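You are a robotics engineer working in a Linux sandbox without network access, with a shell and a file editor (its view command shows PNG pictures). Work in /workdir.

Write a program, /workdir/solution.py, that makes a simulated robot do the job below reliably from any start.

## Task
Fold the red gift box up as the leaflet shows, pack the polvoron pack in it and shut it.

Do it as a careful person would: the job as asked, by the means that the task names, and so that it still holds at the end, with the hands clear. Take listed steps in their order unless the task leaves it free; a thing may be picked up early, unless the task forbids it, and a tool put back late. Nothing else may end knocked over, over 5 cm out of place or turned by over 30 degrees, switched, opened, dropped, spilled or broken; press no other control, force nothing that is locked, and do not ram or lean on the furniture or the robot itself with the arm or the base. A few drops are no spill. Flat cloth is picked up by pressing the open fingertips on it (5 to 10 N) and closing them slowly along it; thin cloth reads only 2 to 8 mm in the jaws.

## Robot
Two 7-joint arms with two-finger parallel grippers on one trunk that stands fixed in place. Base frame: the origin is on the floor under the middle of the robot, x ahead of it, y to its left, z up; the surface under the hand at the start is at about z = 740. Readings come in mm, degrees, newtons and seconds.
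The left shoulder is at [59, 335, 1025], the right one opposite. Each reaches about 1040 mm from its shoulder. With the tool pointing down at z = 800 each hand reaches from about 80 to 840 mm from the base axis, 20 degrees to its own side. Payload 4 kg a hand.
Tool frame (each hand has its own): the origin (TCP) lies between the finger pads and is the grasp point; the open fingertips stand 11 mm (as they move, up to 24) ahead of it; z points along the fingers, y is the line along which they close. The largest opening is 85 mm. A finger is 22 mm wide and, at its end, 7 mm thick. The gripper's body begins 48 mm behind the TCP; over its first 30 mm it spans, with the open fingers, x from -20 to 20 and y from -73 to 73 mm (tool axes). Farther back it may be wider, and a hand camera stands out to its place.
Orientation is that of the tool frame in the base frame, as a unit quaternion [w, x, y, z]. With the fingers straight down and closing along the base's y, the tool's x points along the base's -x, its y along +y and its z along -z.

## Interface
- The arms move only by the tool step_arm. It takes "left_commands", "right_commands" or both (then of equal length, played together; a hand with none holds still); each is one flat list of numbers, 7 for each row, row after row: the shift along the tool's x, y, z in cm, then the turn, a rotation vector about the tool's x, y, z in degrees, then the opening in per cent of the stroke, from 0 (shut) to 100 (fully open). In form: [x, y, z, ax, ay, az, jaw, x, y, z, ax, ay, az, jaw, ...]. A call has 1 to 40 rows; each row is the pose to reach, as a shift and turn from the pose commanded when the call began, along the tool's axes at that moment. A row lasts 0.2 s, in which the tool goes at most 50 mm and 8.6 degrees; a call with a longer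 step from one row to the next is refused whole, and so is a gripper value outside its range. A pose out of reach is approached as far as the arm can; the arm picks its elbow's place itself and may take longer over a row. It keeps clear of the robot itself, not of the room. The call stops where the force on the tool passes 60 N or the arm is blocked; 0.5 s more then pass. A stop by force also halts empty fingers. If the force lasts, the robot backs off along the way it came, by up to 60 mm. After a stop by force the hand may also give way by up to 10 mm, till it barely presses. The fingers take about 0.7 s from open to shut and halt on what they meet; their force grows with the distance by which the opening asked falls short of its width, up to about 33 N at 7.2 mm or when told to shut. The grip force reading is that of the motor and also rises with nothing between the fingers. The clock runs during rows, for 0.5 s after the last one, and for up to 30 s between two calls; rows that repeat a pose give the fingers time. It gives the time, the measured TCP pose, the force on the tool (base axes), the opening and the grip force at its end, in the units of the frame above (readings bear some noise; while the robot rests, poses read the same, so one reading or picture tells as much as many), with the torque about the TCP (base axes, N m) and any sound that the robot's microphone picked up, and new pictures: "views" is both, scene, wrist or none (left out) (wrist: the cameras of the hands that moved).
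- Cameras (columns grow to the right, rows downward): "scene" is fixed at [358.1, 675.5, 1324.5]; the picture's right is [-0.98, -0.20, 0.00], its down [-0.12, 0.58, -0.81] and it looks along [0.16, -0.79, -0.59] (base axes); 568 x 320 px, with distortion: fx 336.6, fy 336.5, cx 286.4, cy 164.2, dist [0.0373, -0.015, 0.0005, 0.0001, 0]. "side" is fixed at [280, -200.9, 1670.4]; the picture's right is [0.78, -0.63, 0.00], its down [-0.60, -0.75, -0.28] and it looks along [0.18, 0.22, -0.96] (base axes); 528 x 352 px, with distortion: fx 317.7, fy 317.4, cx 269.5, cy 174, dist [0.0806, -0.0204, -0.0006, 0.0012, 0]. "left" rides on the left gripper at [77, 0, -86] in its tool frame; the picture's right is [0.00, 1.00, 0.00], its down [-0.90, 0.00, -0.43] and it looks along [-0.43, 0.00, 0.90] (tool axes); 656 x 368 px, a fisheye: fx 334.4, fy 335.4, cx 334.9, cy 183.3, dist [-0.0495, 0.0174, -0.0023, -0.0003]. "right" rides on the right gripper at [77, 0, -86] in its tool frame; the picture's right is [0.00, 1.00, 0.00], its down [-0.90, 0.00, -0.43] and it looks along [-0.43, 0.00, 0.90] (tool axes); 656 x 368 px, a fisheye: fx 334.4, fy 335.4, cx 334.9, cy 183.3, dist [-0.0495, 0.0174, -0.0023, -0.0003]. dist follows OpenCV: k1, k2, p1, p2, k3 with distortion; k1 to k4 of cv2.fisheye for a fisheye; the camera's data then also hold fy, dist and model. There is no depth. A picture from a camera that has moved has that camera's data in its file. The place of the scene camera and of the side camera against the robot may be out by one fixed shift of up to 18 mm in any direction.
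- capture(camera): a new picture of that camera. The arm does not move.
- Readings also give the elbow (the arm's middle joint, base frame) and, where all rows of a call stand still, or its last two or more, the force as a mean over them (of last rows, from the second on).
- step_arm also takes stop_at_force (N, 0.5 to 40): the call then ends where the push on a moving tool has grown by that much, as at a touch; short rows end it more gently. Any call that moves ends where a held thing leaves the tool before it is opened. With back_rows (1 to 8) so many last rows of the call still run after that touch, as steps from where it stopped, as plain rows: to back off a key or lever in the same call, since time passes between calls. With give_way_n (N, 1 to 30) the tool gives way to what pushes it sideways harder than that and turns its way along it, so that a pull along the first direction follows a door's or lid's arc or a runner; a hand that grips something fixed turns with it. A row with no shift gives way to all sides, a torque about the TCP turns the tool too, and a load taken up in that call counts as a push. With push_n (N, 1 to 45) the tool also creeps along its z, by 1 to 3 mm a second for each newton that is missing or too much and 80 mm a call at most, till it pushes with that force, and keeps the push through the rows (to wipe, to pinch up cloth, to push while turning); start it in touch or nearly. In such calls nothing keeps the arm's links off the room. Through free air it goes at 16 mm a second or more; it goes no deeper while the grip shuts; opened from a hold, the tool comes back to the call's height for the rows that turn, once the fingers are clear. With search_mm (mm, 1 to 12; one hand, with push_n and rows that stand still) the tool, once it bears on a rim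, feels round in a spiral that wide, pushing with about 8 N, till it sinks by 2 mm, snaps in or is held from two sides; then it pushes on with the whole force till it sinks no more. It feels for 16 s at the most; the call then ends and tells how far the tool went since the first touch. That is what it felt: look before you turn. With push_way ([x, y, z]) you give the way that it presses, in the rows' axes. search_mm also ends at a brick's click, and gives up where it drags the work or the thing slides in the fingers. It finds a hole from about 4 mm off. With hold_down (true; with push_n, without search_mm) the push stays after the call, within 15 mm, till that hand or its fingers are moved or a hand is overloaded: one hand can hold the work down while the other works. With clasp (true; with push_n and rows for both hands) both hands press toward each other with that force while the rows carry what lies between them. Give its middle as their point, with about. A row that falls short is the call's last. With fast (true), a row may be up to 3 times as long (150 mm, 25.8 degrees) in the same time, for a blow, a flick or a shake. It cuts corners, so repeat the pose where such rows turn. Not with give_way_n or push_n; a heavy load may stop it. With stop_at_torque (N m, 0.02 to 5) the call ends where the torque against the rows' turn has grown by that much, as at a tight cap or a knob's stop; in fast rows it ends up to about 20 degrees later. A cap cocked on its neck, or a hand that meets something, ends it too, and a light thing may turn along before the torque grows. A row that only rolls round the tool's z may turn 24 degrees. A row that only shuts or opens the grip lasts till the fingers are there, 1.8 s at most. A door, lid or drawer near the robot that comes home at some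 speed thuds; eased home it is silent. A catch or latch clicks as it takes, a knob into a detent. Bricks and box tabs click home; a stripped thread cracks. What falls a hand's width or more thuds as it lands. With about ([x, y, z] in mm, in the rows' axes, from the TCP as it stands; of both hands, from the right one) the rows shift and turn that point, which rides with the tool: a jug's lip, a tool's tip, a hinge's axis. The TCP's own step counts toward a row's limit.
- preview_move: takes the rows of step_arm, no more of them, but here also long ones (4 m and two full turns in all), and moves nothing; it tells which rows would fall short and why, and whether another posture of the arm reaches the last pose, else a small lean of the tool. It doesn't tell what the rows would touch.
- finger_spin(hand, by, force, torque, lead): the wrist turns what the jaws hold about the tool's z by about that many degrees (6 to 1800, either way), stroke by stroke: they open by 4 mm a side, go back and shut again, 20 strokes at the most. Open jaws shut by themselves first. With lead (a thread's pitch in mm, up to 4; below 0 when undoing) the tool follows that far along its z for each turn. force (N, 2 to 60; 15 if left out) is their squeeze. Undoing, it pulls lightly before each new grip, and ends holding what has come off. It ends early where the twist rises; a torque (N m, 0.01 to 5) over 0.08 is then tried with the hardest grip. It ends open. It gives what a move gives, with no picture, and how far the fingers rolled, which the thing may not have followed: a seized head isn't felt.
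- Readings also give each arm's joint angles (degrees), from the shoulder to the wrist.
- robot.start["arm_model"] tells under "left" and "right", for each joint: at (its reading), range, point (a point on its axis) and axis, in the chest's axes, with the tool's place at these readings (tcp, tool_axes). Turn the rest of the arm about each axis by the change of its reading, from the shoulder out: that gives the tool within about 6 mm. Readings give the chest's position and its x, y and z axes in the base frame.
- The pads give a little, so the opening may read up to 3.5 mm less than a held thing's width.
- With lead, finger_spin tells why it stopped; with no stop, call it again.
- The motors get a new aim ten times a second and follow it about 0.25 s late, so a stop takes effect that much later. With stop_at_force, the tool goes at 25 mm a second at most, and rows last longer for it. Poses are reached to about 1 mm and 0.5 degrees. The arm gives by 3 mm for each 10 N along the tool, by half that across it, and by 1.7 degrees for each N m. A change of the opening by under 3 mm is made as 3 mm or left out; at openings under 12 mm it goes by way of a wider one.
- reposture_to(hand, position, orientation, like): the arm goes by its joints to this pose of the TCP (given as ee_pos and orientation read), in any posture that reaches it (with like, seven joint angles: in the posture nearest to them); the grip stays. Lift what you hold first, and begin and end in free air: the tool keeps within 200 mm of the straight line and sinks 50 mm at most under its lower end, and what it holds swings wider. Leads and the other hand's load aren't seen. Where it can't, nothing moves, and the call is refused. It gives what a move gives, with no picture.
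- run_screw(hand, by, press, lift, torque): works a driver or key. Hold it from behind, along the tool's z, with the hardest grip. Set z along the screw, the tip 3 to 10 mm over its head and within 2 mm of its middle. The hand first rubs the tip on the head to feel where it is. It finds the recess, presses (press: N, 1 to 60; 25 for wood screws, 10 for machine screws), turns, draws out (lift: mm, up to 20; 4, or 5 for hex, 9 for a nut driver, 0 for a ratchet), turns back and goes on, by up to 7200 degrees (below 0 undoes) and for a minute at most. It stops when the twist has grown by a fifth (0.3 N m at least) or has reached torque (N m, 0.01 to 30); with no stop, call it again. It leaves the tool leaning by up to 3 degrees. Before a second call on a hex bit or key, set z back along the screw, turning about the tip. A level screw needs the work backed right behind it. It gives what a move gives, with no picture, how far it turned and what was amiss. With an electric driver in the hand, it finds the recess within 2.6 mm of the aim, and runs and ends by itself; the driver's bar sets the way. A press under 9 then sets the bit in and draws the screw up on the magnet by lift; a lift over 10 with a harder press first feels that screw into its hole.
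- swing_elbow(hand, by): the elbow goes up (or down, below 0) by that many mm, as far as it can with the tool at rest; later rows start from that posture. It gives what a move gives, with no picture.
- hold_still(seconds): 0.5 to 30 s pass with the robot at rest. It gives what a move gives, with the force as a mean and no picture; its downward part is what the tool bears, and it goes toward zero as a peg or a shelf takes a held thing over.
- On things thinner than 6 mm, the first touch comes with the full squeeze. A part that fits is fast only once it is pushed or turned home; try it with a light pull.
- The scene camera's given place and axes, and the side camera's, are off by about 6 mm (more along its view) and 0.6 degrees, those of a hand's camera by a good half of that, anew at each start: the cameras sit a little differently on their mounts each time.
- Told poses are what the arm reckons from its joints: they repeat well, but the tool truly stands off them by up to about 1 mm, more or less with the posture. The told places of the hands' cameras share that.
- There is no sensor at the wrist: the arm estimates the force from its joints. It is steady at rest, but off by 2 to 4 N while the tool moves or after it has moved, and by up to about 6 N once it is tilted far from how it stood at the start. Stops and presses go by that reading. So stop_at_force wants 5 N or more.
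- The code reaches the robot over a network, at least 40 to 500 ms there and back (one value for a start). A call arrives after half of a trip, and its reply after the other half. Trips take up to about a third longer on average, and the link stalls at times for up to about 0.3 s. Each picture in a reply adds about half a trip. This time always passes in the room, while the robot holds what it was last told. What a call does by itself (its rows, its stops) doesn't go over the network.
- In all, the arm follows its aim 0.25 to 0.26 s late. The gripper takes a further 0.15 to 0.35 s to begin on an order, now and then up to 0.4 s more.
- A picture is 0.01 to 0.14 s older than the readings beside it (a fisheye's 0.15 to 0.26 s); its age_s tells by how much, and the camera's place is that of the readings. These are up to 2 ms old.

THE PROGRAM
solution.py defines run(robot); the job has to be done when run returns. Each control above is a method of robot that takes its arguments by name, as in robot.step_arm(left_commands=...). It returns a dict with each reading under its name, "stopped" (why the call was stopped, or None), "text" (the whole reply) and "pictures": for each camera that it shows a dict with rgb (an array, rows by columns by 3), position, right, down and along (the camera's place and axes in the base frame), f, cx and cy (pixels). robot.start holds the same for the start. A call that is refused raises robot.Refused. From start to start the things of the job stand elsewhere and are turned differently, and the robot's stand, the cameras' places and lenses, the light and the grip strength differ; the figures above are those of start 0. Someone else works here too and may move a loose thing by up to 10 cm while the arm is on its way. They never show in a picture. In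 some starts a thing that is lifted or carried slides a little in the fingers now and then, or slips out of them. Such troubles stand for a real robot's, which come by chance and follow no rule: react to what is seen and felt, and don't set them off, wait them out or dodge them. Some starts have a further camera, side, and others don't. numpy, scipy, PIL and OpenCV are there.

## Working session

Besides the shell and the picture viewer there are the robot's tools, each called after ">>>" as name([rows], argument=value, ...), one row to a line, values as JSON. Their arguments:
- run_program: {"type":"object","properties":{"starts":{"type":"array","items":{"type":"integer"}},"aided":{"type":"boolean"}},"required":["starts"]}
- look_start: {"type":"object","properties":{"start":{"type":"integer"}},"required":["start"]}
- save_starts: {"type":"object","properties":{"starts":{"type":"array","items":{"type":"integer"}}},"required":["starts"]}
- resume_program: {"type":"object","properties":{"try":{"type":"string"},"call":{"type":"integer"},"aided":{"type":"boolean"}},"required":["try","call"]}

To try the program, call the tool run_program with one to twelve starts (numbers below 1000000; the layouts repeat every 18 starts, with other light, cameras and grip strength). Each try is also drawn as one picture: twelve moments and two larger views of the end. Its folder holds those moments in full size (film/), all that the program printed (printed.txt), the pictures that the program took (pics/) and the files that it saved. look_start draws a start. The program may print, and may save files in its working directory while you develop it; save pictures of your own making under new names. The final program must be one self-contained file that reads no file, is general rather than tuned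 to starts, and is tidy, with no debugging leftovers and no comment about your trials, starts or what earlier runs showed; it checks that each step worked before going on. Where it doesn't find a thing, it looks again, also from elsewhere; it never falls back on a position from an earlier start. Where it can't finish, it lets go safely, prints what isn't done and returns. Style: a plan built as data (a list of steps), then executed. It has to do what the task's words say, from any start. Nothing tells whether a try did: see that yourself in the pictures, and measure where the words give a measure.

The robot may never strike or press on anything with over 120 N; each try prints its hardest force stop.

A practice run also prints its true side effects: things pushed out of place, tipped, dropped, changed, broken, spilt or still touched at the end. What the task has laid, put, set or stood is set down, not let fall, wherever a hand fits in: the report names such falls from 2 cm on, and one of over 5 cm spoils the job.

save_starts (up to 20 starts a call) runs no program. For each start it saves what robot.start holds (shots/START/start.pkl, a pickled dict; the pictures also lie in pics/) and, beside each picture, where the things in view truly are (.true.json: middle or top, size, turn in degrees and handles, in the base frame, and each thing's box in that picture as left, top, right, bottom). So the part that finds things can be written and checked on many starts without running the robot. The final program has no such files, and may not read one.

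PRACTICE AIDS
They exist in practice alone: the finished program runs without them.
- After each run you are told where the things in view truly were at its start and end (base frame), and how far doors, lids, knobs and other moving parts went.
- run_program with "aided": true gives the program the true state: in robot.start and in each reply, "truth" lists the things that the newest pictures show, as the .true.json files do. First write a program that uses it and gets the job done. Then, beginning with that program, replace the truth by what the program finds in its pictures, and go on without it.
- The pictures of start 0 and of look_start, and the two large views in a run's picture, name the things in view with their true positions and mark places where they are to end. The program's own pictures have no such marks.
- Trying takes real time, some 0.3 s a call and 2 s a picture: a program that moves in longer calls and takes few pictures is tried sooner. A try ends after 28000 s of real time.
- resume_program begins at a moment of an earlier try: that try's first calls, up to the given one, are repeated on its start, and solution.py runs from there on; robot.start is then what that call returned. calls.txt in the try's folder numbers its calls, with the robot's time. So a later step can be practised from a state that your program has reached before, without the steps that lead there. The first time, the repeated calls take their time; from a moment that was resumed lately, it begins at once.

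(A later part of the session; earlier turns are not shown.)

```bash
cd /workdir && cat src/d_job.py
```

```text
# ---------------------------------------------------------------- what the robot knows

TABLE = 740.0
POSE = {"x": 20.0, "y": 20.0, "yaw": 5.0}   # how far the box may shift unnoticed during a step
RESTS = {"left": (420, 460), "right": (420, -260)}   # where a hand is out of the other's way
POSTURES = {"left": (-22, 21, -42, 92, 15, 73, -25),    # six joint angles, and the camera's
            "right": (5, 33, -48, 76, 25, 82, 55)}      # azimuth when the seventh is zero


class Job:
    """The arms, and what has been seen of the box and the pack."""

    def __init__(self, robot):
        self.robot, self.arms = robot, Arms(robot)
        self.known = {**dict.fromkeys([*POSE, *FOLDS, *SEATS], 0.0), "z": TABLE}
        self.loose = {**SEATS, "z": 8.0}   # values that each fit still has to find
        self.pack = None
        self.clicked = set()
        self.attempt = 0

    def __getitem__(self, name):
        return self.known[name]

    def frame(self, x, y, yaw=0.0):
        return Frame(np.array([x, y, self["z"]]), yaw)

    @property
    def box(self):
        return self.frame(self["x"], self["y"], self["yaw"])

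    @property
    def headroom(self):
        """A height at which fingertips pass over everything."""
        return max(80.0, rims(self.known)[0][:, 2].max() - self["z"] + 35)

    def together(self, ways, frame=None, **options):
        frame = frame or self.box
        self.arms.follow({hand: [frame.state(hand, tip) for tip in tips] for hand, tips in ways.items()},
                         **options)

    def move(self, hand, *tips, **options):
        self.together({hand: tips}, **options)

    def rise(self, hands=HANDS):
        top = self["z"] + self.headroom
        ways = {hand: [np.r_[state[:2], top, state[3:]]]
                for hand, state in self.arms.state.items() if hand in hands and state[2] < top - 1}
        if ways:
            self.arms.follow(ways, hold=0)

    def roll(self, goals):
        """Turns the wrists on the spot to the azimuths of the goal states."""
        ways = {hand: [np.r_[self.arms.state[hand][:3], goal[3], self.arms.state[hand][4:]]]
                for hand, goal in goals.items() if abs(goal[3] - self.arms.state[hand][3]) > 30}
        if ways:
            self.arms.follow(ways, swing=20, hold=0)

    def square_elbow(self, hand, state):
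        """Takes the arm to a state with its elbow up and a little out, clear of the other arm."""
        *posture, heading = POSTURES[hand]
        posture = [*posture, SIDES[hand] * (state[3] - heading)]
        swung = abs(self.arms.reading[hand + "_joint angles"][2] - posture[2]) > 20
        if swung or np.abs(state - self.arms.state[hand]).max() > 1:
            self.arms.reposture(hand, state, posture)

    def ready(self, tips, frame=None):
        """Turns the hands at their lookouts as the tips need them."""
        self.roll({hand: (frame or self.box).state(hand, tip) for hand, tip in tips.items()})
        for hand in tips:
            self.square_elbow(hand, self.arms.state[hand])

    def approach(self, tips, frame=None):
        """From the lookouts over everything, and then down, to the tips."""
        for hand, state in self.arms.state.items():
            if hand not in tips and state[2] > self["z"] + 240:
                self.arms.follow({hand: [np.r_[RESTS[hand], state[2:]]]}, hold=0)
        self.ready(tips, frame)
        self.together({hand: [tip.above(self.headroom), tip] for hand, tip in tips.items()}, frame)

    def capture(self, hands=HANDS):
        return [View(hand, self.robot.capture(camera=hand)["pictures"][hand]) for hand in hands]

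    def views_from(self, x, y, azimuth, height=260, apart=150):
        """Pictures from two lookouts on either side of a place."""
        self.rise()
        goals = {hand: self.frame(x, y).state(hand, Tip((0, -side * apart, height), azimuth))
                 for hand, side in SIDES.items()}
        self.arms.follow({hand: [np.r_[goal[:3], self.arms.state[hand][3], goal[4:]]]
                          for hand, goal in goals.items()}, hold=0)
        self.roll(goals)
        self.arms.follow({hand: [goal] for hand, goal in goals.items()}, hold=1)
        self.arms.settle()
        return self.capture()

    def look(self, *outcomes):
        """Finds the box anew; `outcomes` are fold angles that the last step may have left."""
        facing = abs(wrap(self["yaw"], -90) + 90) < 45 and self["front"] > 45
        shutting = any(outcome.get("lid", 0) > 45 for outcome in outcomes)   # best seen from behind
        x, y = np.clip(self["x"], 360, 440), np.clip(self["y"], 0, 150)
        lookouts = [(x + 60, y + 30, 0), (x - 10, y, 180)]
        views = []
        for lookout in lookouts[::-1] if facing and not shutting else lookouts:
            views += self.views_from(*lookout)
            if self.locate(views, outcomes):
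                return views
        raise Trouble("the box can't be made out")

    def locate(self, views, outcomes=(), reach=(150, 150)):
        """Fits the box to the views, searching within `reach` if it isn't where it was."""
        guesses = [{**self.known, **outcome} for outcome in (*outcomes, {})]
        changing = {name: 20.0 for outcome in outcomes for name in outcome}
        spread = {**POSE, **dict.fromkeys(FOLDS, 1.5), **changing, **self.loose}
        best = explain(views, guesses, spread, changing)
        if not best.is_good:
            guesses = [relocated(views, guess, reach) for guess in guesses]
            best = explain(views, guesses, spread, changing)
        if not best.is_good and not self.loose:
            best = explain(views, guesses, {**spread, **dict.fromkeys(FOLDS, 10.0), **changing}, FOLDS)
        if best.is_good:
            self.known = best.values
        return best.is_good

    def spot_pack(self, views, centre, reach):
        match = search(views, self.known, pack_print(), centre, reach, 12)
        self.pack = match.frame if match.quality > 0.5 else None
        return self.pack is not None

    def withdraw(self):
        """Opens the jaws a little and draws the hands back along their fingers, then up."""
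        for hand, state in self.arms.state.items():
            if state[2] < self["z"] + self.headroom:
                loose = np.r_[state[:6], min(85, max(state[6], self.arms.width(hand)) + 20)]
                back = loose - np.r_[70 * tool_axes(*state[3:6])[:, 2], 0, 0, 0, 0]
                for way in (loose, back):
                    with suppress(Trouble):
                        self.arms.follow({hand: [way]}, step=15, hold=2)
        with suppress(Trouble):
            self.rise()
```

```bash
cd /workdir && cat src/e_steps.py
```

```text
# ---------------------------------------------------------------- finding and arranging things

ACROSS = (405.0, 25.0, 0.0)      # the box's place for raising the long walls: lid to the left
FACING = (405.0, 130.0, -90.0)   # its place for the rest: front wall toward the robot
PARKING = (450.0, -270.0, 0.0)   # where the pack waits
SHOULDERS = {"left": (59, 335, 1025), "right": (59, -335, 1025)}


def take_stand(job):
    for hand, side in SIDES.items():
        tip = Tip((440, 80 - 220 * side, 290), 0, opening=job.arms.state[hand][6])
        job.square_elbow(hand, job.frame(0, 0).state(hand, tip))


def survey(job):
    """Looks over the table, from further places while the box or the pack is missing."""
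    views, found = job.views_from(440, 80, 0, 290, 220), False
    for lookout in ((400, 80, 180, 290, 220), (440, -40, 0, 300, 260), (420, 200, 180, 300, 280)):
        views = views[-4:] + job.views_from(*lookout)
        job.known.update(x=450, y=100)
        found = job.locate(views, reach=(150, 375))
        if job.spot_pack(views, (450, 0), (220, 500)) and found:
            return
    raise Trouble("the pack isn't to be seen" if found else "the box isn't to be seen")


def feel_table(job):
    """Touches the box's floor for the table's height."""
    hand = "left" if job["y"] > -50 else "right"
    tip = Tip((0, 0, 25), -job["yaw"])
    job.approach({hand: tip})
    job.move(hand, tip.moved(0, 0, -40), step=2, stop_at_force=8)
    felt = job.arms.state[hand][2] - CARD
    if not job.arms.reading["stopped"] or abs(felt - job["z"]) > 15:
        raise Trouble("the box's floor wasn't felt")
    job.known["z"] = TABLE if abs(felt - TABLE) < 2 else felt   # the arm's reading is no finer
    job.loose = SEATS


def calibrate(job):
    """Finds how the cameras sit on the hands, from several views of the flat blank."""
    x, y = job["x"], job["y"] + 45
    views = []
    for lookout in ((x + 70, y, 0, 210), (x, y, 0, 120, 130), (x, y, 180, 120, 130), (x - 70, y, 180, 210)):
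        views += job.views_from(*lookout)
    result = fit(views, job.known, {**POSE, **SEATS})
    if result.outline < 0.85:
        raise Trouble("the views of the blank disagree")
    job.known, job.loose = result.values, {}


def is_at(frame, place, within=16.0, turned=7.0):
    return np.hypot(*(frame.origin[:2] - place[:2])) < within and abs(wrap(frame.yaw - place[2])) < turned


def handier(hand, tips, frame):
    """Of several equal ways to hold the hand, the one that leaves its wrist most room to turn."""
    return min(tips, key=lambda tip: abs(frame.state(hand, tip)[3] - ROLL_MIDDLE[hand]))


def carry(job, tips, frames, **options):
    """Takes the hands along with a frame that passes through `frames`."""
    ways = {hand: [frame.state(hand, tip) for frame in frames] for hand, tip in tips.items()}
    for hand, way in ways.items():
        for before, state in zip([job.arms.state[hand]] + way, way):
            state[3] = wrap(state[3], before[3])
    job.arms.follow(ways, swing=6, **options)


def slide_blank(job, place):
    """Shifts the blank and turns it part of the way, a fingertip in each of two opposite notches."""
    middle = np.array([0, 45, 0])
    start = job.box.origin + turn(EZ, job["yaw"]) @ middle
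    goal = job.frame(*place).origin + turn(EZ, place[2]) @ middle
    swing = wrap(place[2] - job["yaw"])
    swing /= abs(swing) // 72 + 1
    if np.linalg.norm(goal - start) > 60 and abs(swing) > 20:
        swing = 0
    stations = [(start + (goal - start) * k, job["yaw"]) for k in (0, 0.5)]
    stations += [(goal, job["yaw"] + swing * k) for k in np.linspace(0, 1, 8)]
    frames = [Frame(at - turn(EZ, yaw) @ middle, yaw) for at, yaw in stations]

    def notches(corner, gap, height):
        at = np.multiply(corner, (142 + gap, 62 + gap))
        return {hand: handier(hand, [Tip((*(side * at), height), a) for a in (90, -90)], frames[4])
                for hand, side in SIDES.items()}

    def room(corner):
        """How far the wrists stay from the ends of their reach and from crossing, less the way that
        fingertips go forward where the table's edge may be."""
        wrists = {hand: np.array([frame.state(hand, tip)[:3] for frame in frames]) + (0, 0, 333)
                  for hand, tip in notches(corner, 0, 0).items()}
        spans = np.concatenate([np.linalg.norm(wrists[hand] - SHOULDERS[hand], axis=1) for hand in HANDS])
        apart = (wrists["left"] - wrists["right"])[:, 1].min()
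        forward = sum(np.diff(np.minimum(wrist[:, 0], 345)).clip(0).sum() for wrist in wrists.values())
        return min(spans.min() - 245, 725 - spans.max(), apart / 2, 20) - forward / 6

    corner = max(((1, 1), (1, -1), (-1, 1), (-1, -1)), key=room)
    job.approach(notches(corner, 9, 70))
    job.together({hand: [tip] for hand, tip in notches(corner, 9, 8).items()})
    job.together({hand: [notches(corner, gap, -2)[hand] for gap in (9, 2)] for hand in HANDS}, step=4)
    carry(job, notches(corner, 2, -2), frames, step=10, stop_at_force=20)
    job.known.update(x=frames[-1].origin[0], y=frames[-1].origin[1], yaw=frames[-1].yaw)


def front_grip(job, reach, opening, azimuth=0):
    """Fingers astride the front wall, their tips `reach` from its hinge."""
    at = np.array([-25, -51, CARD / 2]) + upright(180 - job["front"]) * reach
    return Tip(at, azimuth, 90 - job["front"], -90, opening)


def slide_box(job, place):
    """Takes the box by its front wall and slides it to the place."""
    start, goal = job.box, job.frame(*place)
    swing = np.clip(wrap(goal.yaw - start.yaw), -100, 100)
    frames = [Frame(start.origin + (goal.origin - start.origin) * k, start.yaw + swing * k)
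              for k in np.linspace(0, 1, 9)]
    azimuth = handier("right", [front_grip(job, 0, 0, a) for a in (0, 180)], frames[4]).azimuth
    job.approach({"right": front_grip(job, 70, 26, azimuth)})
    job.move("right", front_grip(job, 28, 26, azimuth), step=15)
    job.move("right", front_grip(job, 28, 0, azimuth), hold=3)
    carry(job, {"right": front_grip(job, 28, 0, azimuth)}, frames, step=20)
    job.known.update(x=goal.origin[0], y=goal.origin[1], yaw=frames[-1].yaw)
    job.move("right", front_grip(job, 28, 22, azimuth), hold=2)
    job.move("right", front_grip(job, 75, 22, azimuth), step=20)


def bring(job, place):
    """Slides the box until it is seen to lie at the place."""
    for _ in range(5):
        if is_at(job.box, place):
            return
        (slide_box if job["front"] > 60 else slide_blank)(job, place)
        job.look()
    raise Trouble("the box doesn't follow the hands")


# ---------------------------------------------------------------- the pack

def pack_grip(job, hand, height, opening, frame):
    return handier(hand, [Tip((0, 0, height), a, opening=opening) for a in (0, 180)], frame)


def find_pack(job):
    """Looks for the pack where it was, then over the whole table."""
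    for lookout in ((400, -100, 180, 290, 200), (440, -60, 0, 290, 220), (420, 200, 180, 300, 250)):
        if job.spot_pack(job.views_from(*lookout), (450, 0), (220, 500)):
            return
    raise Trouble("the pack isn't to be seen")


def take_pack(job):
    """Grips the pack once it is seen to lie under the jaws; returns the hand and the pack's frame."""
    if job.pack is None:
        find_pack(job)
    hand = "right" if job.pack.origin[1] < 200 else "left"
    job.approach({hand: pack_grip(job, hand, 110, 70, job.pack)}, job.pack)
    for _ in range(4):
        before = job.pack
        if not job.spot_pack(job.capture([hand]), before.origin[:2], (130, 130)):
            raise Trouble("the pack isn't where it was")
        low = job.arms.state[hand][2] < job["z"] + 75
        if low and is_at(job.pack, (*before.origin[:2], before.yaw), 4, 4):
            break
        job.move(hand, pack_grip(job, hand, 65, 70, job.pack), frame=job.pack, hold=2)
    else:
        raise Trouble("the pack doesn't lie still")
    start, job.pack = job.pack, None
    job.move(hand, pack_grip(job, hand, 11, 70, start), frame=start, step=5, stop_at_force=10)
    if job.arms.reading["stopped"]:
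        raise Trouble("a finger met something on its way down")
    job.move(hand, pack_grip(job, hand, 11, PACK_WIDTH - 3, start), frame=start, hold=3)
    if job.arms.width(hand) < PACK_WIDTH - 2:
        raise Trouble("the jaws missed the pack")
    return hand, start


def move_pack(job, goal, over_wall=False):
    """Carries the pack low over the table to the goal frame and sets it down there."""
    hand, start = take_pack(job)

    def held(x, lift, frame=goal):
        return frame.state(hand, pack_grip(job, hand, 11 + lift, PACK_WIDTH - 3, frame).moved(x, 0, 0))

    way = [held(0, 12, start)]
    if over_wall and is_at(start, (*goal.origin[:2], start.yaw), 190):
        way = [held(0, 66, start), held(0, 66)]
    elif over_wall:
        beside = 190 * np.sign((start.origin - goal.origin) @ level(goal.yaw))
        way += [held(beside, 12), held(beside, 66), held(0, 66)]
    job.arms.follow({hand: [*way, held(0, 12)]}, step=20, swing=6, hold=0, carrying=True)
    job.arms.follow({hand: [held(0, 0)]}, step=4)
    job.move(hand, pack_grip(job, hand, 11, 60, goal), frame=goal, hold=3)
    job.move(hand, *(pack_grip(job, hand, z, 60, goal) for z in (25, 110)), frame=goal, step=15, hold=2)
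    job.spot_pack(job.capture([hand]), goal.origin[:2], (60, 60))


def park_pack(job):
    move_pack(job, job.frame(*PARKING))


def is_parked(job):
    return job.pack is not None and job.pack.origin[1] + 68 * abs(sin(job.pack.yaw)) < -235


def pack_box(job):
    move_pack(job, Frame(job.box.origin + CARD * EZ, job["yaw"]), over_wall=True)


def is_packed(job):
    if job.pack is None:
        return False
    x, y, _ = turn(EZ, -job["yaw"]) @ (job.pack.origin - job.box.origin)
    return abs(x) < 12 and abs(y) < 16 and abs(sin(job.pack.yaw - job["yaw"])) < 0.15


# ---------------------------------------------------------------- the long walls

def end_ears(side, angle):
    return {f"{side} {wall} ear": angle for wall in ("front", "back")}


def hands_at(side):
    """The hand on that side of the box, and the other."""
    return (side, "left" if side == "right" else "right")


def pry(job, hand, edge, inward, length):
    """Sets shut fingertips against the edge of a flat flap and lifts it by friction."""
    def tip(depth, height, lean=0.0):
        return Tip(np.r_[edge, height] + level(inward) * depth, inward, lean, inward + 180, spot=(11, 0))

    radius = length - 7
    job.move(hand, tip(-7, 20), tip(-7, 4), tip(-7, 1), tip(-7, -2))
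    job.move(hand, tip(7, -2), step=3)
    job.move(hand, *(tip(length - radius * cos(a), radius * sin(a) - 1.5, a / 2) for a in range(5, 51, 5)), step=4)
    job.move(hand, tip(-15, 35, 25), step=15)


def lift_tuck(job):
    hold = Tip((0, 150, 25), 90, 35, -90, 85)
    job.approach({"left": Tip((0, 255, 60), -90), "right": hold.moved(0, -20, 35)})
    job.move("right", hold)
    job.move("right", hold.moved(0, 0, -31), step=6)
    pry(job, "left", (0, 248), -90, 45)
    job.move("right", hold.moved(0, -10, 15), step=15)


FLOOR_HOLD = Tip((-25, -5, 20), -90, 35, 90, 85)   # the left hand's open fingertips, over the floor


def lift_front(job):
    job.approach({"left": FLOOR_HOLD.moved(0, 15, 40), "right": Tip((-25, -120, 60), 90)})
    job.move("left", FLOOR_HOLD)
    job.move("left", FLOOR_HOLD.moved(0, 0, -21), step=6)
    pry(job, "right", (-25, -102), 90, 51)
    job.move("left", FLOOR_HOLD, step=15)


def raise_front(job):
    """Folds the front wall nearly flat onto the floor, so that it springs back to upright."""
    def sweep(angle):
        tip = Tip((0, 0, 0), 0, np.interp(angle, (60, 140), (50, 35)), -90)
        x, y, _ = tip.axes.T
        push = upright(90 - angle)
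        at = (-25, -51, CARD / 2) + upright(180 - angle) * 42 - push * (7 * abs(y @ push) + CARD / 2)
        return tip._replace(at=at).above(1 + 7 * abs(y[2]))

    under = Tip((-25, -99, 6.5), 0, 50, -90)
    job.approach({"left": FLOOR_HOLD.moved(0, 15, 40), "right": under.moved(0, -25, 55)})
    job.together({"left": [FLOOR_HOLD], "right": [under.moved(0, -21, 24)]})
    job.move("left", FLOOR_HOLD.moved(0, 0, -21), step=6)
    job.move("right", under.moved(0, -16, 0), under, *map(sweep, range(20, 141, 10)), step=10)
    job.move("left", FLOOR_HOLD.moved(0, 10, -5), FLOOR_HOLD.moved(0, 35, -5), FLOOR_HOLD.moved(0, 35, -18), step=10)
    job.move("right", sweep(150), sweep(182 + 5 * job.attempt), step=6)
    job.move("right", *map(sweep, range(150, 69, -10)), step=12)
    job.together({"left": [FLOOR_HOLD.moved(0, 45, 20)], "right": [sweep(70).moved(0, -20, 30)]}, step=20)


def raise_back(job):
    """Takes the lid and, by it, folds the back wall far over, so that it springs back to upright."""
    def lid(wall, slope, opening=0, reach=75):
        at = (0, 51, CARD / 2) + upright(wall) * 52.2 + upright(slope) * reach
        return Tip(at, 0, 90 - slope, 90, opening)

    def scoop(y, z, lean=55):
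        return Tip((0, y, z), 0, lean, 90, 50, (0, -25))

    flat = job["back"] < 30
    rest = job["back"], job["back"] + job["lid"]
    job.approach({"left": scoop(270, 60) if flat else lid(*rest, 50, 170), "right": front_grip(job, 70, 30)})
    job.move("right", front_grip(job, 25, 30), step=20)
    job.move("right", front_grip(job, 25, 0), hold=3)
    if flat:
        job.move("left", scoop(265, 30), scoop(262, 7), scoop(235, 7), scoop(232, 25), scoop(222, 55, 60),
                 scoop(171, 41, 64), step=10)
        job.move("left", Tip((0, 171, 42), 0, 64, 90), hold=4)
        job.move("left", lid(45, 45), lid(80, 65), step=12, hold=0)
    else:
        job.move("left", lid(*rest, 50), step=15)
        job.move("left", lid(*rest), hold=4)
    if job.arms.width("left") < 0.5:
        raise Trouble("the jaws missed the lid")
    job.move("left", lid(110, 80), lid(125, 85), step=12)
    job.move("right", front_grip(job, 25, 70), hold=2)
    job.move("right", front_grip(job, 90, 70), Tip((0, -270, 150), 0, 25, -90, 30))
    job.move("left", lid(150, 95), lid(165, 102), lid(180, 110), step=10)
    job.move("left", lid(190, 114), step=10)
    with suppress(Trouble):   # a stop by force only means that the wall can go no further
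        job.move("left", lid(198 + 4 * job.attempt, 117), step=5)
    job.move("left", lid(150, 95), lid(125, 82), lid(105, 72), lid(86, 58, 0, 72), step=12)
    job.move("left", lid(86, 58, 30, 72), hold=3)
    job.move("left", lid(86, 58, 30, 165))


# ---------------------------------------------------------------- the ends

def lift_end(job, side):
    hand, other = hands_at(side)
    s, outward = SIDES[side], 90 - 90 * SIDES[side]
    hold = Tip((s * 112, -22, 15), -90, 30, outward + 180)
    job.approach({other: hold.moved(-s * 25, 0, 80), hand: Tip((s * 225, -22, 80), outward + 180, 15, outward)})
    job.move(other, hold)
    job.move(other, hold.moved(0, 0, -24), step=6)
    pry(job, hand, (s * 198, -22), outward + 180, 53)
    job.together({other: [hold.moved(-s * 40, 0, 85)], hand: [Tip((s * 230, -22, 90), outward + 180, 25, outward)]})


def floor_hold(side, height):
    """The other hand's shut fingertips over the floor, leaning away from the end that is worked on."""
    away = 90 + 90 * SIDES[side]
    return Tip((-SIDES[side] * 20, -12, height), away, 20, away, spot=(11, 0))


def hold_floor(job, side, working_tip):
    hand, other = hands_at(side)
    job.approach({other: floor_hold(side, 90), hand: working_tip})
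    job.move(other, floor_hold(side, 10))
    job.move(other, floor_hold(side, -6), step=6)


def fold_ears(job, side):
    """Sweeps both ears of an end far inward, so that they spring back to square."""
    hand, other = hands_at(side)
    s = SIDES[side]

    def sweep(wall, angle, gap=0.0):
        f = 1 if wall == "back" else -1
        up, inward = upright(90 - f * (90 - job[wall])), upright(90 + f * job[wall])
        at = (s * 88.4, f * 51, CARD / 2) + up * 12
        at = at + (s * EX * cos(angle) + inward * sin(angle)) * np.interp(angle, (0, 90, 150), (38, 31, 39))
        lean = np.interp(angle, (0, 50), (53, 42)) if wall == "back" else 42
        away = np.interp(angle, (120, 170), (12, 20) if wall == "back" else (0, -10))
        tip = Tip(at, -90, lean, 90 - 90 * s - s * away)
        return tip.touching(inward * cos(angle) - s * EX * sin(angle), gap).above(np.interp(angle, (0, 50), (16, 9)))

    hold_floor(job, side, sweep("front", -48, 6).moved(s * 45, 0, 60))
    for wall, f in (("front", -1), ("back", 1)):
        start, end = sweep(wall, -48, 6), sweep(wall, 75)
        job.move(hand, start.moved(s * 45, f * 10, 60), start.moved(s * 30, f * 12, 0), start)
        job.move(hand, *(sweep(wall, a) for a in (*range(-30, 151, 15), 168)), step=10)
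        job.move(hand, *(sweep(wall, a) for a in range(150, 74, -15)), end.moved(s * 40, 0, 10),
                 end.moved(s * 70, 0, 60), step=20)
    job.move(other, floor_hold(side, 90), step=20)


def lock_end(job, side):
    """Rolls an end's outer wall, top and inner wall over the ears and presses its tab home."""
    hand, other = hands_at(side)
    s, outward = SIDES[side], 90 - 90 * SIDES[side]

    def ray(angle):
        return np.array([s * cos(angle), 0, sin(angle)])

    def outer(x, z, lean, opening):
        """The outer finger's tip at x, z."""
        return Tip((s * x, 0, z), -90, lean, outward, opening, (0, -s * opening / 2))

    def behind(wall, bend, reach, lean, opening, finger=1):
        """A finger's tip (1: the inner one) under the inner wall, which is bent against the outer."""
        tip = Tip((0, 0, 0), -90, lean, outward, opening, (0, finger * s * (opening / 2 + 3.5)))
        push = ray(wall + bend + 90)
        at = (s * 90.8, 0, CARD / 2) + 52 * ray(wall) + 4.7 * ray(wall + bend / 2) + reach * ray(wall + bend)
        return tip._replace(at=at - push * (CARD / 2 + 3.5 * abs(tip.axes[:, 1] @ push)))

    def astride(z, opening, x=88.4):
        return Tip((s * x, 0, z), -90, opening=opening)

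    def height(of):
        return job.arms.measured(of, 0)[2] - job["z"]

    # Pinching the far ears and drawing them down holds the box, and both long walls upright.
    wall = job[f"{side} outer"]
    job.approach({other: astride(70, 36, -90), hand: outer(215, 100, 45, 0) if wall < 80 else astride(80, 0)})
    # The pads have to slip on the outer wall as the tab is pressed home, so a strong hand eases off.
    squeeze = np.interp(job.arms.grip(hand), (17, 32), (0, 3))
    job.move(other, astride(17, 36, -90), step=15)
    job.move(other, astride(17, 0, -89), hold=3)
    if job.arms.width(other) < 0.5:
        raise Trouble("the jaws missed the far ears")
    job.move(other, astride(4, 0, -89), step=6)
    job.move(other, astride(height(other) - 9, 0, -89), step=6)
    if wall < 12:
        job.move(hand, outer(225, 45, 50, 30), outer(210, 6.5, 50, 30))
        job.move(hand, outer(184, 6.5, 50, 30), behind(8, 22, 27, 50, 30, -1), behind(25, 32, 27, 50, 30, -1),
                 behind(42, 42, 27, 45, 30, -1), step=10)
        job.move(hand, behind(25, 25, 30, 50, 30, -1), outer(185, 25, 50, 30), outer(215, 35, 50, 30), step=15)
    # The crease beside the outer wall has to give before the next one, so it is ironed first.
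    if wall < 35:
        job.move(hand, outer(215, 35, 50, 0), outer(215, 22, 50, 0), step=20)
        job.move(hand, behind(10, 15, 36, 50, 0), behind(25, 30, 36, 50, 0), behind(45, 35, 30, 50, 0),
                 behind(70, 30, 20, 48, 0), behind(89, 35, 14, 40, 0), outer(87, 62, 15, 0), step=10)
    elif wall < 80:
        job.move(hand, outer(180, 25, 45, 0), step=20)
        job.move(hand, outer(130, 22, 45, 0), outer(104, 42, 35, 0), outer(97, 53, 25, 0), outer(92, 55, 15, 0), step=10)
    if wall < 80:
        job.move(hand, outer(86, 49, -5, 0), step=6, hold=2)
        job.move(hand, outer(88, 62, 10, 0), outer(115, 70, 30, 0), outer(150, 45, 45, 44), step=15)
        job.move(hand, behind(60, 62, 35, 45, 45), behind(72, 70, 33, 42, 48), outer(93, 42, 35, 44),
                 outer(92.5, 42, 18, 37), outer(92.5, 38, 0, 31), step=10)
    else:
        job.move(hand, outer(96, 70, 0, 31), outer(96, 38, 0, 31), step=10)
    job.move(other, astride(height(other), 24, -85), hold=2)   # the walls may give again
    job.move(other, astride(-6, 24, -85), step=6)
    job.arms.sounds.clear()
    job.move(hand, outer(92.5, 24, 0, 25), outer(92.5, 11, 0, 25), step=6, hold=2)
    job.move(hand, outer(92.5, 12, 0, 18), astride(16, squeeze), step=6, hold=4)
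    job.move(hand, astride(-11, squeeze), step=4, hold=3)
    job.move(hand, astride(12, 30), step=6, hold=3)
    job.move(hand, astride(100, 30), step=20)
    job.move(other, astride(10, 30, -88), astride(90, 30, -88), step=20)
    if job.arms.heard("click"):
        job.clicked.add(side)
        job.known.update(end_ears(side, 90), front=90, back=90)


# ---------------------------------------------------------------- the lid

LID_HINGE = np.array([0, 51, 53.0])


def lid_grip(hand, slope, opening, back=0.0):
    """Fingers astride the tuck and the lid, which stands at `slope`; the hand leans to its own side."""
    s = SIDES[hand]
    body = upright(slope) * cos(15) + s * EX * sin(15)
    return Tip.along(LID_HINGE + upright(slope) * 82 - s * 22 * EX + body * back, body, -s * EX, opening)


def take_lid(job, hand):
    """Pinches the lid from above and returns its slope."""
    slope = max(job["back"] + job["lid"], 58 if hand == "left" else 80)
    job.approach({hand: lid_grip(hand, slope + 10, 55, 80).moved(0, -20, 20)})
    job.move(hand, lid_grip(hand, slope, 55, 75), lid_grip(hand, slope, 55))
    job.move(hand, lid_grip(hand, slope, 0), hold=3)
    if job.arms.width(hand) < 0.5:
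        raise Trouble("the jaws missed the lid")
    return slope


def fold_wing(job, side):
    """Holds the lid upright and sweeps a wing flat onto it, so that it springs back to square."""
    hand, other = hands_at(side)
    s, slope = SIDES[side], 84 if side == "right" else 80
    up, inward = upright(slope), upright(slope + 90)

    def sweep(angle, gap=0.0):
        tilt = np.interp(angle, (60, 170), (0, 25))
        body = (up + s * EX) / np.sqrt(2) * cos(tilt) + inward * sin(tilt)
        at = LID_HINGE + s * 82.4 * EX + up * 66 + (s * EX * cos(angle) + inward * sin(angle)) * 32
        return Tip.along(at, body, inward).touching(inward * cos(angle) - s * EX * sin(angle), gap)

    start, end = sweep(0, 10), sweep(75)
    job.approach({hand: start.moved(s * 70, 0, 30)})
    take_lid(job, other)
    job.move(other, lid_grip(other, slope, 0), step=12)
    job.move(hand, start.moved(s * 40, 0, 0), start)
    job.move(hand, *map(sweep, range(0, 181, 15)), step=10)
    job.move(hand, *map(sweep, range(165, 74, -15)), end.moved(s * 50, 0, 10), end.moved(s * 100, 0, 50), step=20)
    job.move(other, lid_grip(other, slope, 40), hold=3)
    job.move(other, lid_grip(other, slope, 40, 85))


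def shut_lid(job):
    """The left hand holds the lid half shut while the right bends the tuck in; then both press."""
    def clamp(lean, back=0.0):
        """One open finger behind the back wall, the other on the lid."""
        return Tip((0, 52 + back, 44), 0, lean, 90, 68, (0, -34))

    def bend(edge, angle):
        """The side of the shut fingers against the tuck's edge."""
        body, push = EX * sin(35) + upright(90 - angle) * cos(35), upright(180 - angle)
        return Tip.along(edge - body * 14 + push * 11, body, push)

    def tuck_edge(slope, angle):
        return LID_HINGE + upright(slope) * 99.6 + upright(slope + angle) * 45

    job.ready({"left": clamp(47)})
    slope = take_lid(job, "right")
    job.move("right", *(lid_grip("right", a, 0) for a in np.linspace(slope, 142, 5)[1:]), step=12)
    job.move("left", clamp(25, 25).moved(-110, 0, 110), clamp(38, 25).moved(0, 0, 40), clamp(47, 12))
    job.move("left", clamp(47), step=4)
    job.move("right", lid_grip("right", 139, 85), hold=3)
    job.move("right", lid_grip("right", 125, 85)._replace(at=lid_grip("right", 139, 85).at + upright(122) * 85))
    start = bend(tuck_edge(139, 13) + upright(143) * 15, 30)
    job.move("right", start.moved(0, -30, 50), start)
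    job.move("right", bend(tuck_edge(139, 13), 30), bend(tuck_edge(140, 30), 29), bend(tuck_edge(141, 50), 25),
             bend(tuck_edge(141, 70), 17), bend(tuck_edge(141, 90), 8), bend(np.array([0, -42, 73]), 0), step=5)
    job.together({"left": [clamp(32)], "right": [bend(np.array([0, -44.5, 71]), -6)]}, swing=3)
    job.move("left", clamp(26), swing=3)
    job.move("right", bend(np.array([0, -70, 75]), -6))
    job.move("left", clamp(13), swing=3)
    press = Tip((10, -32, 80), -90, 35, 0)
    job.move("right", press.moved(0, -38, 20), press)
    job.move("right", press.moved(0, 0, -28), step=5)
    job.together({"left": [clamp(20, 10).moved(0, 0, 10), clamp(25, 30).moved(-50, 0, 100)],
                  "right": [press.moved(30, 0, 40)]})


def press_lid(job):
    tip = Tip((0, -36, 75), -90)
    job.approach({"right": tip})
    job.move("right", tip.moved(0, 0, -28), step=4, hold=2)
    job.move("right", tip, step=6)
```

```bash
cd /workdir && cat src/f_plan.py; cat dev.py; cat mk.py
```

```text
# ---------------------------------------------------------------- the plan

class Step(NamedTuple):
    """`act` works on the box at `place`, once the earlier steps that it `needs` still hold. A look
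    then tells which of the `outcomes` (fold angles) came about, and `check` whether that will do."""
    goal: str
    act: Callable
    place: tuple = None
    outcomes: tuple = None
    check: Callable = None
    needs: tuple = ()


def folded(least, *names):
    """A check that each of the folds has at least that angle."""
    return lambda job: all(job[name] >= least for name in names)


def end_steps(side):
    """The steps that one end takes: lifting its edge, folding its ears, locking it, folding its wing."""
    chain = [f"{side} {name}" for name in ("outer", "top", "inner")]
    ears, wing = end_ears(side, 88), f"{side} wing"
    lift = Step(f"lift the {side} end's edge", partial(lift_end, side=side), FACING, ({chain[2]: 18},),
                lambda job: sum(job[name] for name in chain) >= 9)
    fold = Step(f"fold the {side} ears in", partial(fold_ears, side=side), FACING, (ears,), folded(70, *ears))
    lock = Step(f"raise and lock the {side} end", partial(lock_end, side=side), FACING,
                (dict(zip(chain, (90, 90, 90))), dict(zip(chain, (53, 40, 55)))),
                lambda job: side in job.clicked and job[chain[0]] >= 84, (lift.goal, fold.goal))
    return lift, fold, lock, Step(f"fold the {side} wing in", partial(fold_wing, side=side), FACING,
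                                  ({wing: 91, "lid": -15},), folded(80, wing))


LIFTS, EARS, LOCKS, WINGS = zip(end_steps("right"), end_steps("left"))
PLAN = [
    Step("take a stand", take_stand),
    Step("find the box and the pack", survey),
    Step("feel the table", feel_table, outcomes=()),
    Step("put the pack aside", park_pack, check=is_parked),
    Step("calibrate the cameras", calibrate, ACROSS),
    Step("lift the tuck's edge", lift_tuck, ACROSS, ({"tuck": 18},),
         lambda job: job["tuck"] >= 9 or job["back"] >= 30),
    Step("lift the front wall's edge", lift_front, ACROSS, ({"front": 18},), folded(9, "front")),
    Step("raise the front wall", raise_front, ACROSS,
         ({"front": 86, "left front ear": -33, "right front ear": -33},), folded(78, "front"),
         ("lift the front wall's edge",)),
    Step("raise the back wall", raise_back, ACROSS,
         ({"back": 85, "lid": -28, "tuck": 5, "left back ear": -40, "right back ear": -40},), folded(78, "back"),
         ("lift the tuck's edge",)),
    *LIFTS, *EARS, *LOCKS,
    Step("put the pack into the box", pack_box, FACING, (), is_packed),
    *WINGS,
    Step("tuck the lid in", shut_lid, FACING,
         ({"lid": 89, "tuck": 90}, {"lid": 30, "tuck": 55}, {"lid": 24, "tuck": 3}), folded(72, "lid"),
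         tuple(step.goal for step in WINGS)),
    Step("press the lid shut", press_lid, None, ({"lid": 89},), folded(85, "lid"), ("tuck the lid in",)),
]
ATTEMPTS = 3


def carry_out(job, step):
    """Tries a step until it is seen to be done."""
    for attempt in range(ATTEMPTS):
        if not all(earlier.check(job) or carry_out(job, earlier) for earlier in PLAN if earlier.goal in step.needs):
            return False
        job.attempt, acted = attempt, False
        try:
            if step.place is not None:
                bring(job, step.place)
            step.act(job)
            acted = True
        except Trouble as trouble:
            print(f"Trouble while trying to {step.goal}: {trouble}")
            job.withdraw()
        try:
            if step.outcomes is not None or (step.place is not None and not acted):
                job.look(*step.outcomes or ())
        except Trouble as trouble:
            print(f"Trouble while checking: {trouble}")
            continue
        if step.check(job) if step.check else acted:
            return True
    return False


def run(robot):
    job = Job(robot)
    for number, step in enumerate(PLAN):
        if not carry_out(job, step):
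            job.withdraw()
            print("Not done:", "; ".join(left.goal for left in PLAN[number:]))
            return
    print("The box is folded, packed and shut.")


# ======== dev hook (not part of the final file)
import pickle,time,sys
np.set_printoptions(suppress=True,precision=1,linewidth=220)
NAMES={'left outer wall':'left outer','left wall top':'left top','left inner wall':'left inner','right outer wall':'right outer','right wall top':'right top','right inner wall':'right inner','front wall':'front','back wall':'back','tuck flap':'tuck','left lid wing':'left wing','right lid wing':'right wing'}
TRACE=[]
import builtins
def print(*a):
    t=' '.join(str(x) for x in a); open('dev.txt','a').write(t+'\n')
    if WATCH or not(t.startswith(('#','  pack')) or 'ok=True' in t or 'left the tool' in t): builtins.print(t[:230])
def short(n): return ''.join(w[0] for w in n.split()).upper() if ' ' in n else n[:2]
class Spy:
    def __init__(s,r): s.r=r; s.start=r.start; s.Refused=r.Refused; s.n=RES['n'] if RES else 0; s.T={}; s.pics=[]; s.log=open('moves.txt','w'); s.clock=0; s.job=None; s.P=None
    def __getattr__(s,name):
        def f(**k):
            try: r=getattr(s.r,name)(**k)
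            except s.Refused as e: print('REFUSED',name,e); raise
            s.n+=1; s.clock=r.get('clock',s.clock)
            if name!='capture': s.T={}
            for t in r.get('truth') or []:
                n=t['name']
                if n=='red gift box': s.T.update(x=t['centre'][0],y=t['centre'][1],yaw=t['yaw'],tilt=t['tilt'])
                elif n=='polvoron pack': s.T['pack']=(*t['centre'],t['yaw'],t['tilt'])
                elif 'now' in t: s.T[NAMES.get(n[13:],n[13:])]=t['now']
            if name=='capture': s.pics.append(r['pictures'][k['camera']])
            else:
                j=s.job; fr=sys._getframe(1)
                while fr.f_code.co_name in('_play','follow','move','together','reposture','carry'): fr=fr.f_back
                out=f"{s.n} t{s.clock:.0f} {fr.f_code.co_name}:{fr.f_lineno}"
                for h in HANDS:
                    if h+'_commands' in k or k.get('hand')==h:
                        w,*xyz=r[h+'_orientation']; A=Rotation.from_quat([*xyz,w]).as_matrix(); B=turn(EZ,-j['yaw'])
                        p=B@(r[h+'_ee_pos']+A[:,2]*tip_ahead(max(0,r[h+'_width']))-j.box.origin)
                        out+=f" {h[0].upper()}{p} F{np.round(B@np.array(r.get(h+'_mean force',r[h+'_contact_force']))).astype(int)} w{r[h+'_width']:.1f} g{r[h+'_grasp_force']:.0f} j{np.round(r[h+'_joint angles']).astype(int)}"
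                extra=' '.join(l for l in r['text'].split('\n') if not l.startswith(('left_','right_','chest','clock','stopped','left joints','right joints')))
                s.log.write(out+' '+(r['stopped'] or '')+' '+extra+'\n'); s.log.flush()
                if (r['stopped'] and 'stop_at_force' not in k) or 'out of reach' in extra: print('  !',out,(r['stopped'] or '')[:90],extra[:200])
                if WATCH and fr.f_code.co_name in WATCH and getattr(s.r,'real',True):
                    for cam in CAMS:
                        try: s.capture(camera=cam)
                        except Exception: pass
                    s.log.write('      '+tline(s.T)+'\n'); TRACE.append((s.n,fr.f_lineno,dict(s.T),{k:v for k,v in r.items() if k.startswith(HANDS)},dict(j.known))); pickle.dump(TRACE,open('trace.pkl','wb'))
            return r
        return f
def tline(T): return ' '.join(f'{short(k)}={v:.0f}' for k,v in T.items() if k in FOLDS and abs(v)>.9)+' box '+' '.join(f"{T[k]:.0f}" for k in('x','y','yaw','tilt') if k in T)
_locate=Job.locate; _spot=Job.spot_pack; _carry=carry_out; _fit=fit; LOOKS=[]; LAST=[None]
def fit(*a,**k): LAST[0]=_fit(*a,**k); LAST.append(LAST[0]); return LAST[0]
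def locate(job,views,outcomes=(),**k):
    if SIDE:
        for cam in ('side','scene')[:SIDE]:
            try: job.robot.capture(camera=cam)
            except Exception: pass
    before=dict(job.known); ok=_locate(job,views,outcomes,**k); T=job.robot.T
    r=next((f for f in LAST[1:] if f.values is job.known),LAST[0]); del LAST[1:]
    ch={n for o in outcomes for n in o}
    print(f"  look n{job.robot.n} ok={ok} sh{r.outline:.2f}/{r.area:.2f} box {job['x']:.0f},{job['y']:.0f},{job['yaw']:.0f}",('err '+str(np.array([job['x']-T['x'],job['y']-T['y'],wrap(job['yaw']-T['yaw'])]))) if 'x' in T else '',
      ' '.join(f"{short(n)}={job[n]:.0f}"+(f"({T[n]:.0f})" if n in T else '') for n in FOLDS if n in ch or abs(job[n]-T.get(n,job[n]))>(2.5 if n in('front','back') else 6)))
    LOOKS.append(dict(n=job.robot.n,views=[(v.hand,v.picture) for v in views],outcomes=outcomes,before=before,after=dict(job.known),truth=dict(T),loose=job.loose)); pickle.dump(LOOKS[-1],open(f'look{job.robot.n:03d}.pkl','wb')); LOOKS.clear()
    return ok
def spot(job,views,*a,**k):
    ok=_spot(job,views,*a,**k); T=job.robot.T
    print('  pack',(np.r_[job.pack.origin[:2],job.pack.yaw] if ok else None),T.get('pack')); return ok
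_move=Job.move
def move(job,hand,*tips,**k):
    if SPLIT and sys._getframe(1).f_code.co_name in WATCH:
        for t in tips: _move(job,hand,t,**k)
    else: _move(job,hand,*tips,**k)
Job.move=move
Job.locate=locate; Job.spot_pack=spot
_bring=bring
def bring(job,place):
    if sys._getframe(1).f_locals['attempt']: print('  retry',job.attempt,'n',job.robot.n,sys._getframe(1).f_locals['step'].goal)
    _bring(job,place)
def run(robot):
    spy=Spy(robot); job=spy.job=Job(spy); first=0; saves={}
    global ATTEMPTS
    ATTEMPTS=TRIES
    if RES:
        first=RES['step']; job.known=RES['known']; job.loose=RES['loose']; job.clicked=set(RES['clicked'])
        job.pack=RES['pack'] and Frame(np.array(RES['pack'][0]),RES['pack'][1]); job.arms.state={h:np.array(v) for h,v in RES['state'].items()}
    for number,step in list(enumerate(PLAN))[first:STOP]:
        saves[number]=dict(step=number,n=spy.n,known={k:float(v) for k,v in job.known.items()},loose=job.loose,clicked=list(job.clicked),pack=job.pack and (job.pack.origin.tolist(),float(job.pack.yaw)),state={h:v.tolist() for h,v in job.arms.state.items()})
        pickle.dump(saves,open('saves.pkl','wb')); print(f'#{number} {step.goal} n{spy.n} t{spy.clock:.0f}'); spy.log.write(f'#{number} {step.goal}\n')
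        if not carry_out(job,step): job.withdraw(); print('NOT DONE',step.goal); return
    print('DONE',spy.clock)
# mk.py final | mk.py [RUNDIR STEP] [stop=N] [watch=fn,fn]
import sys,glob,pickle
src=''.join(open(f).read() for f in sorted(glob.glob('/workdir/src/*.py')))
a=[x for x in sys.argv[1:] if '=' not in x]; o=dict(x.split('=') for x in sys.argv[1:] if '=' in x)
if a==['final']: open('/workdir/solution.py','w').write(src); sys.exit()
res=None
if a:
    d=sorted(glob.glob(f'/workdir/runs/{a[0]}*'))[0]; res=pickle.load(open(d+'/saves.pkl','rb'))[int(a[1])]; print('resume',d.split('/')[-1],'call',res['n'])
    if 'step' in o: res['step']=int(o['step'])
open('/workdir/solution.py','w').write(src+f"\nRES={res!r}\nSTOP={o.get('stop')}\nWATCH={o['watch'].split(',') if 'watch' in o else None}\nSPLIT={o.get('split',0)}\nSIDE={o.get('side',0)}\nTRIES={o.get('tries',3)}\nCAMS={o.get('cams','side').split(',')}\n"+open('/workdir/dev.py').read())
```

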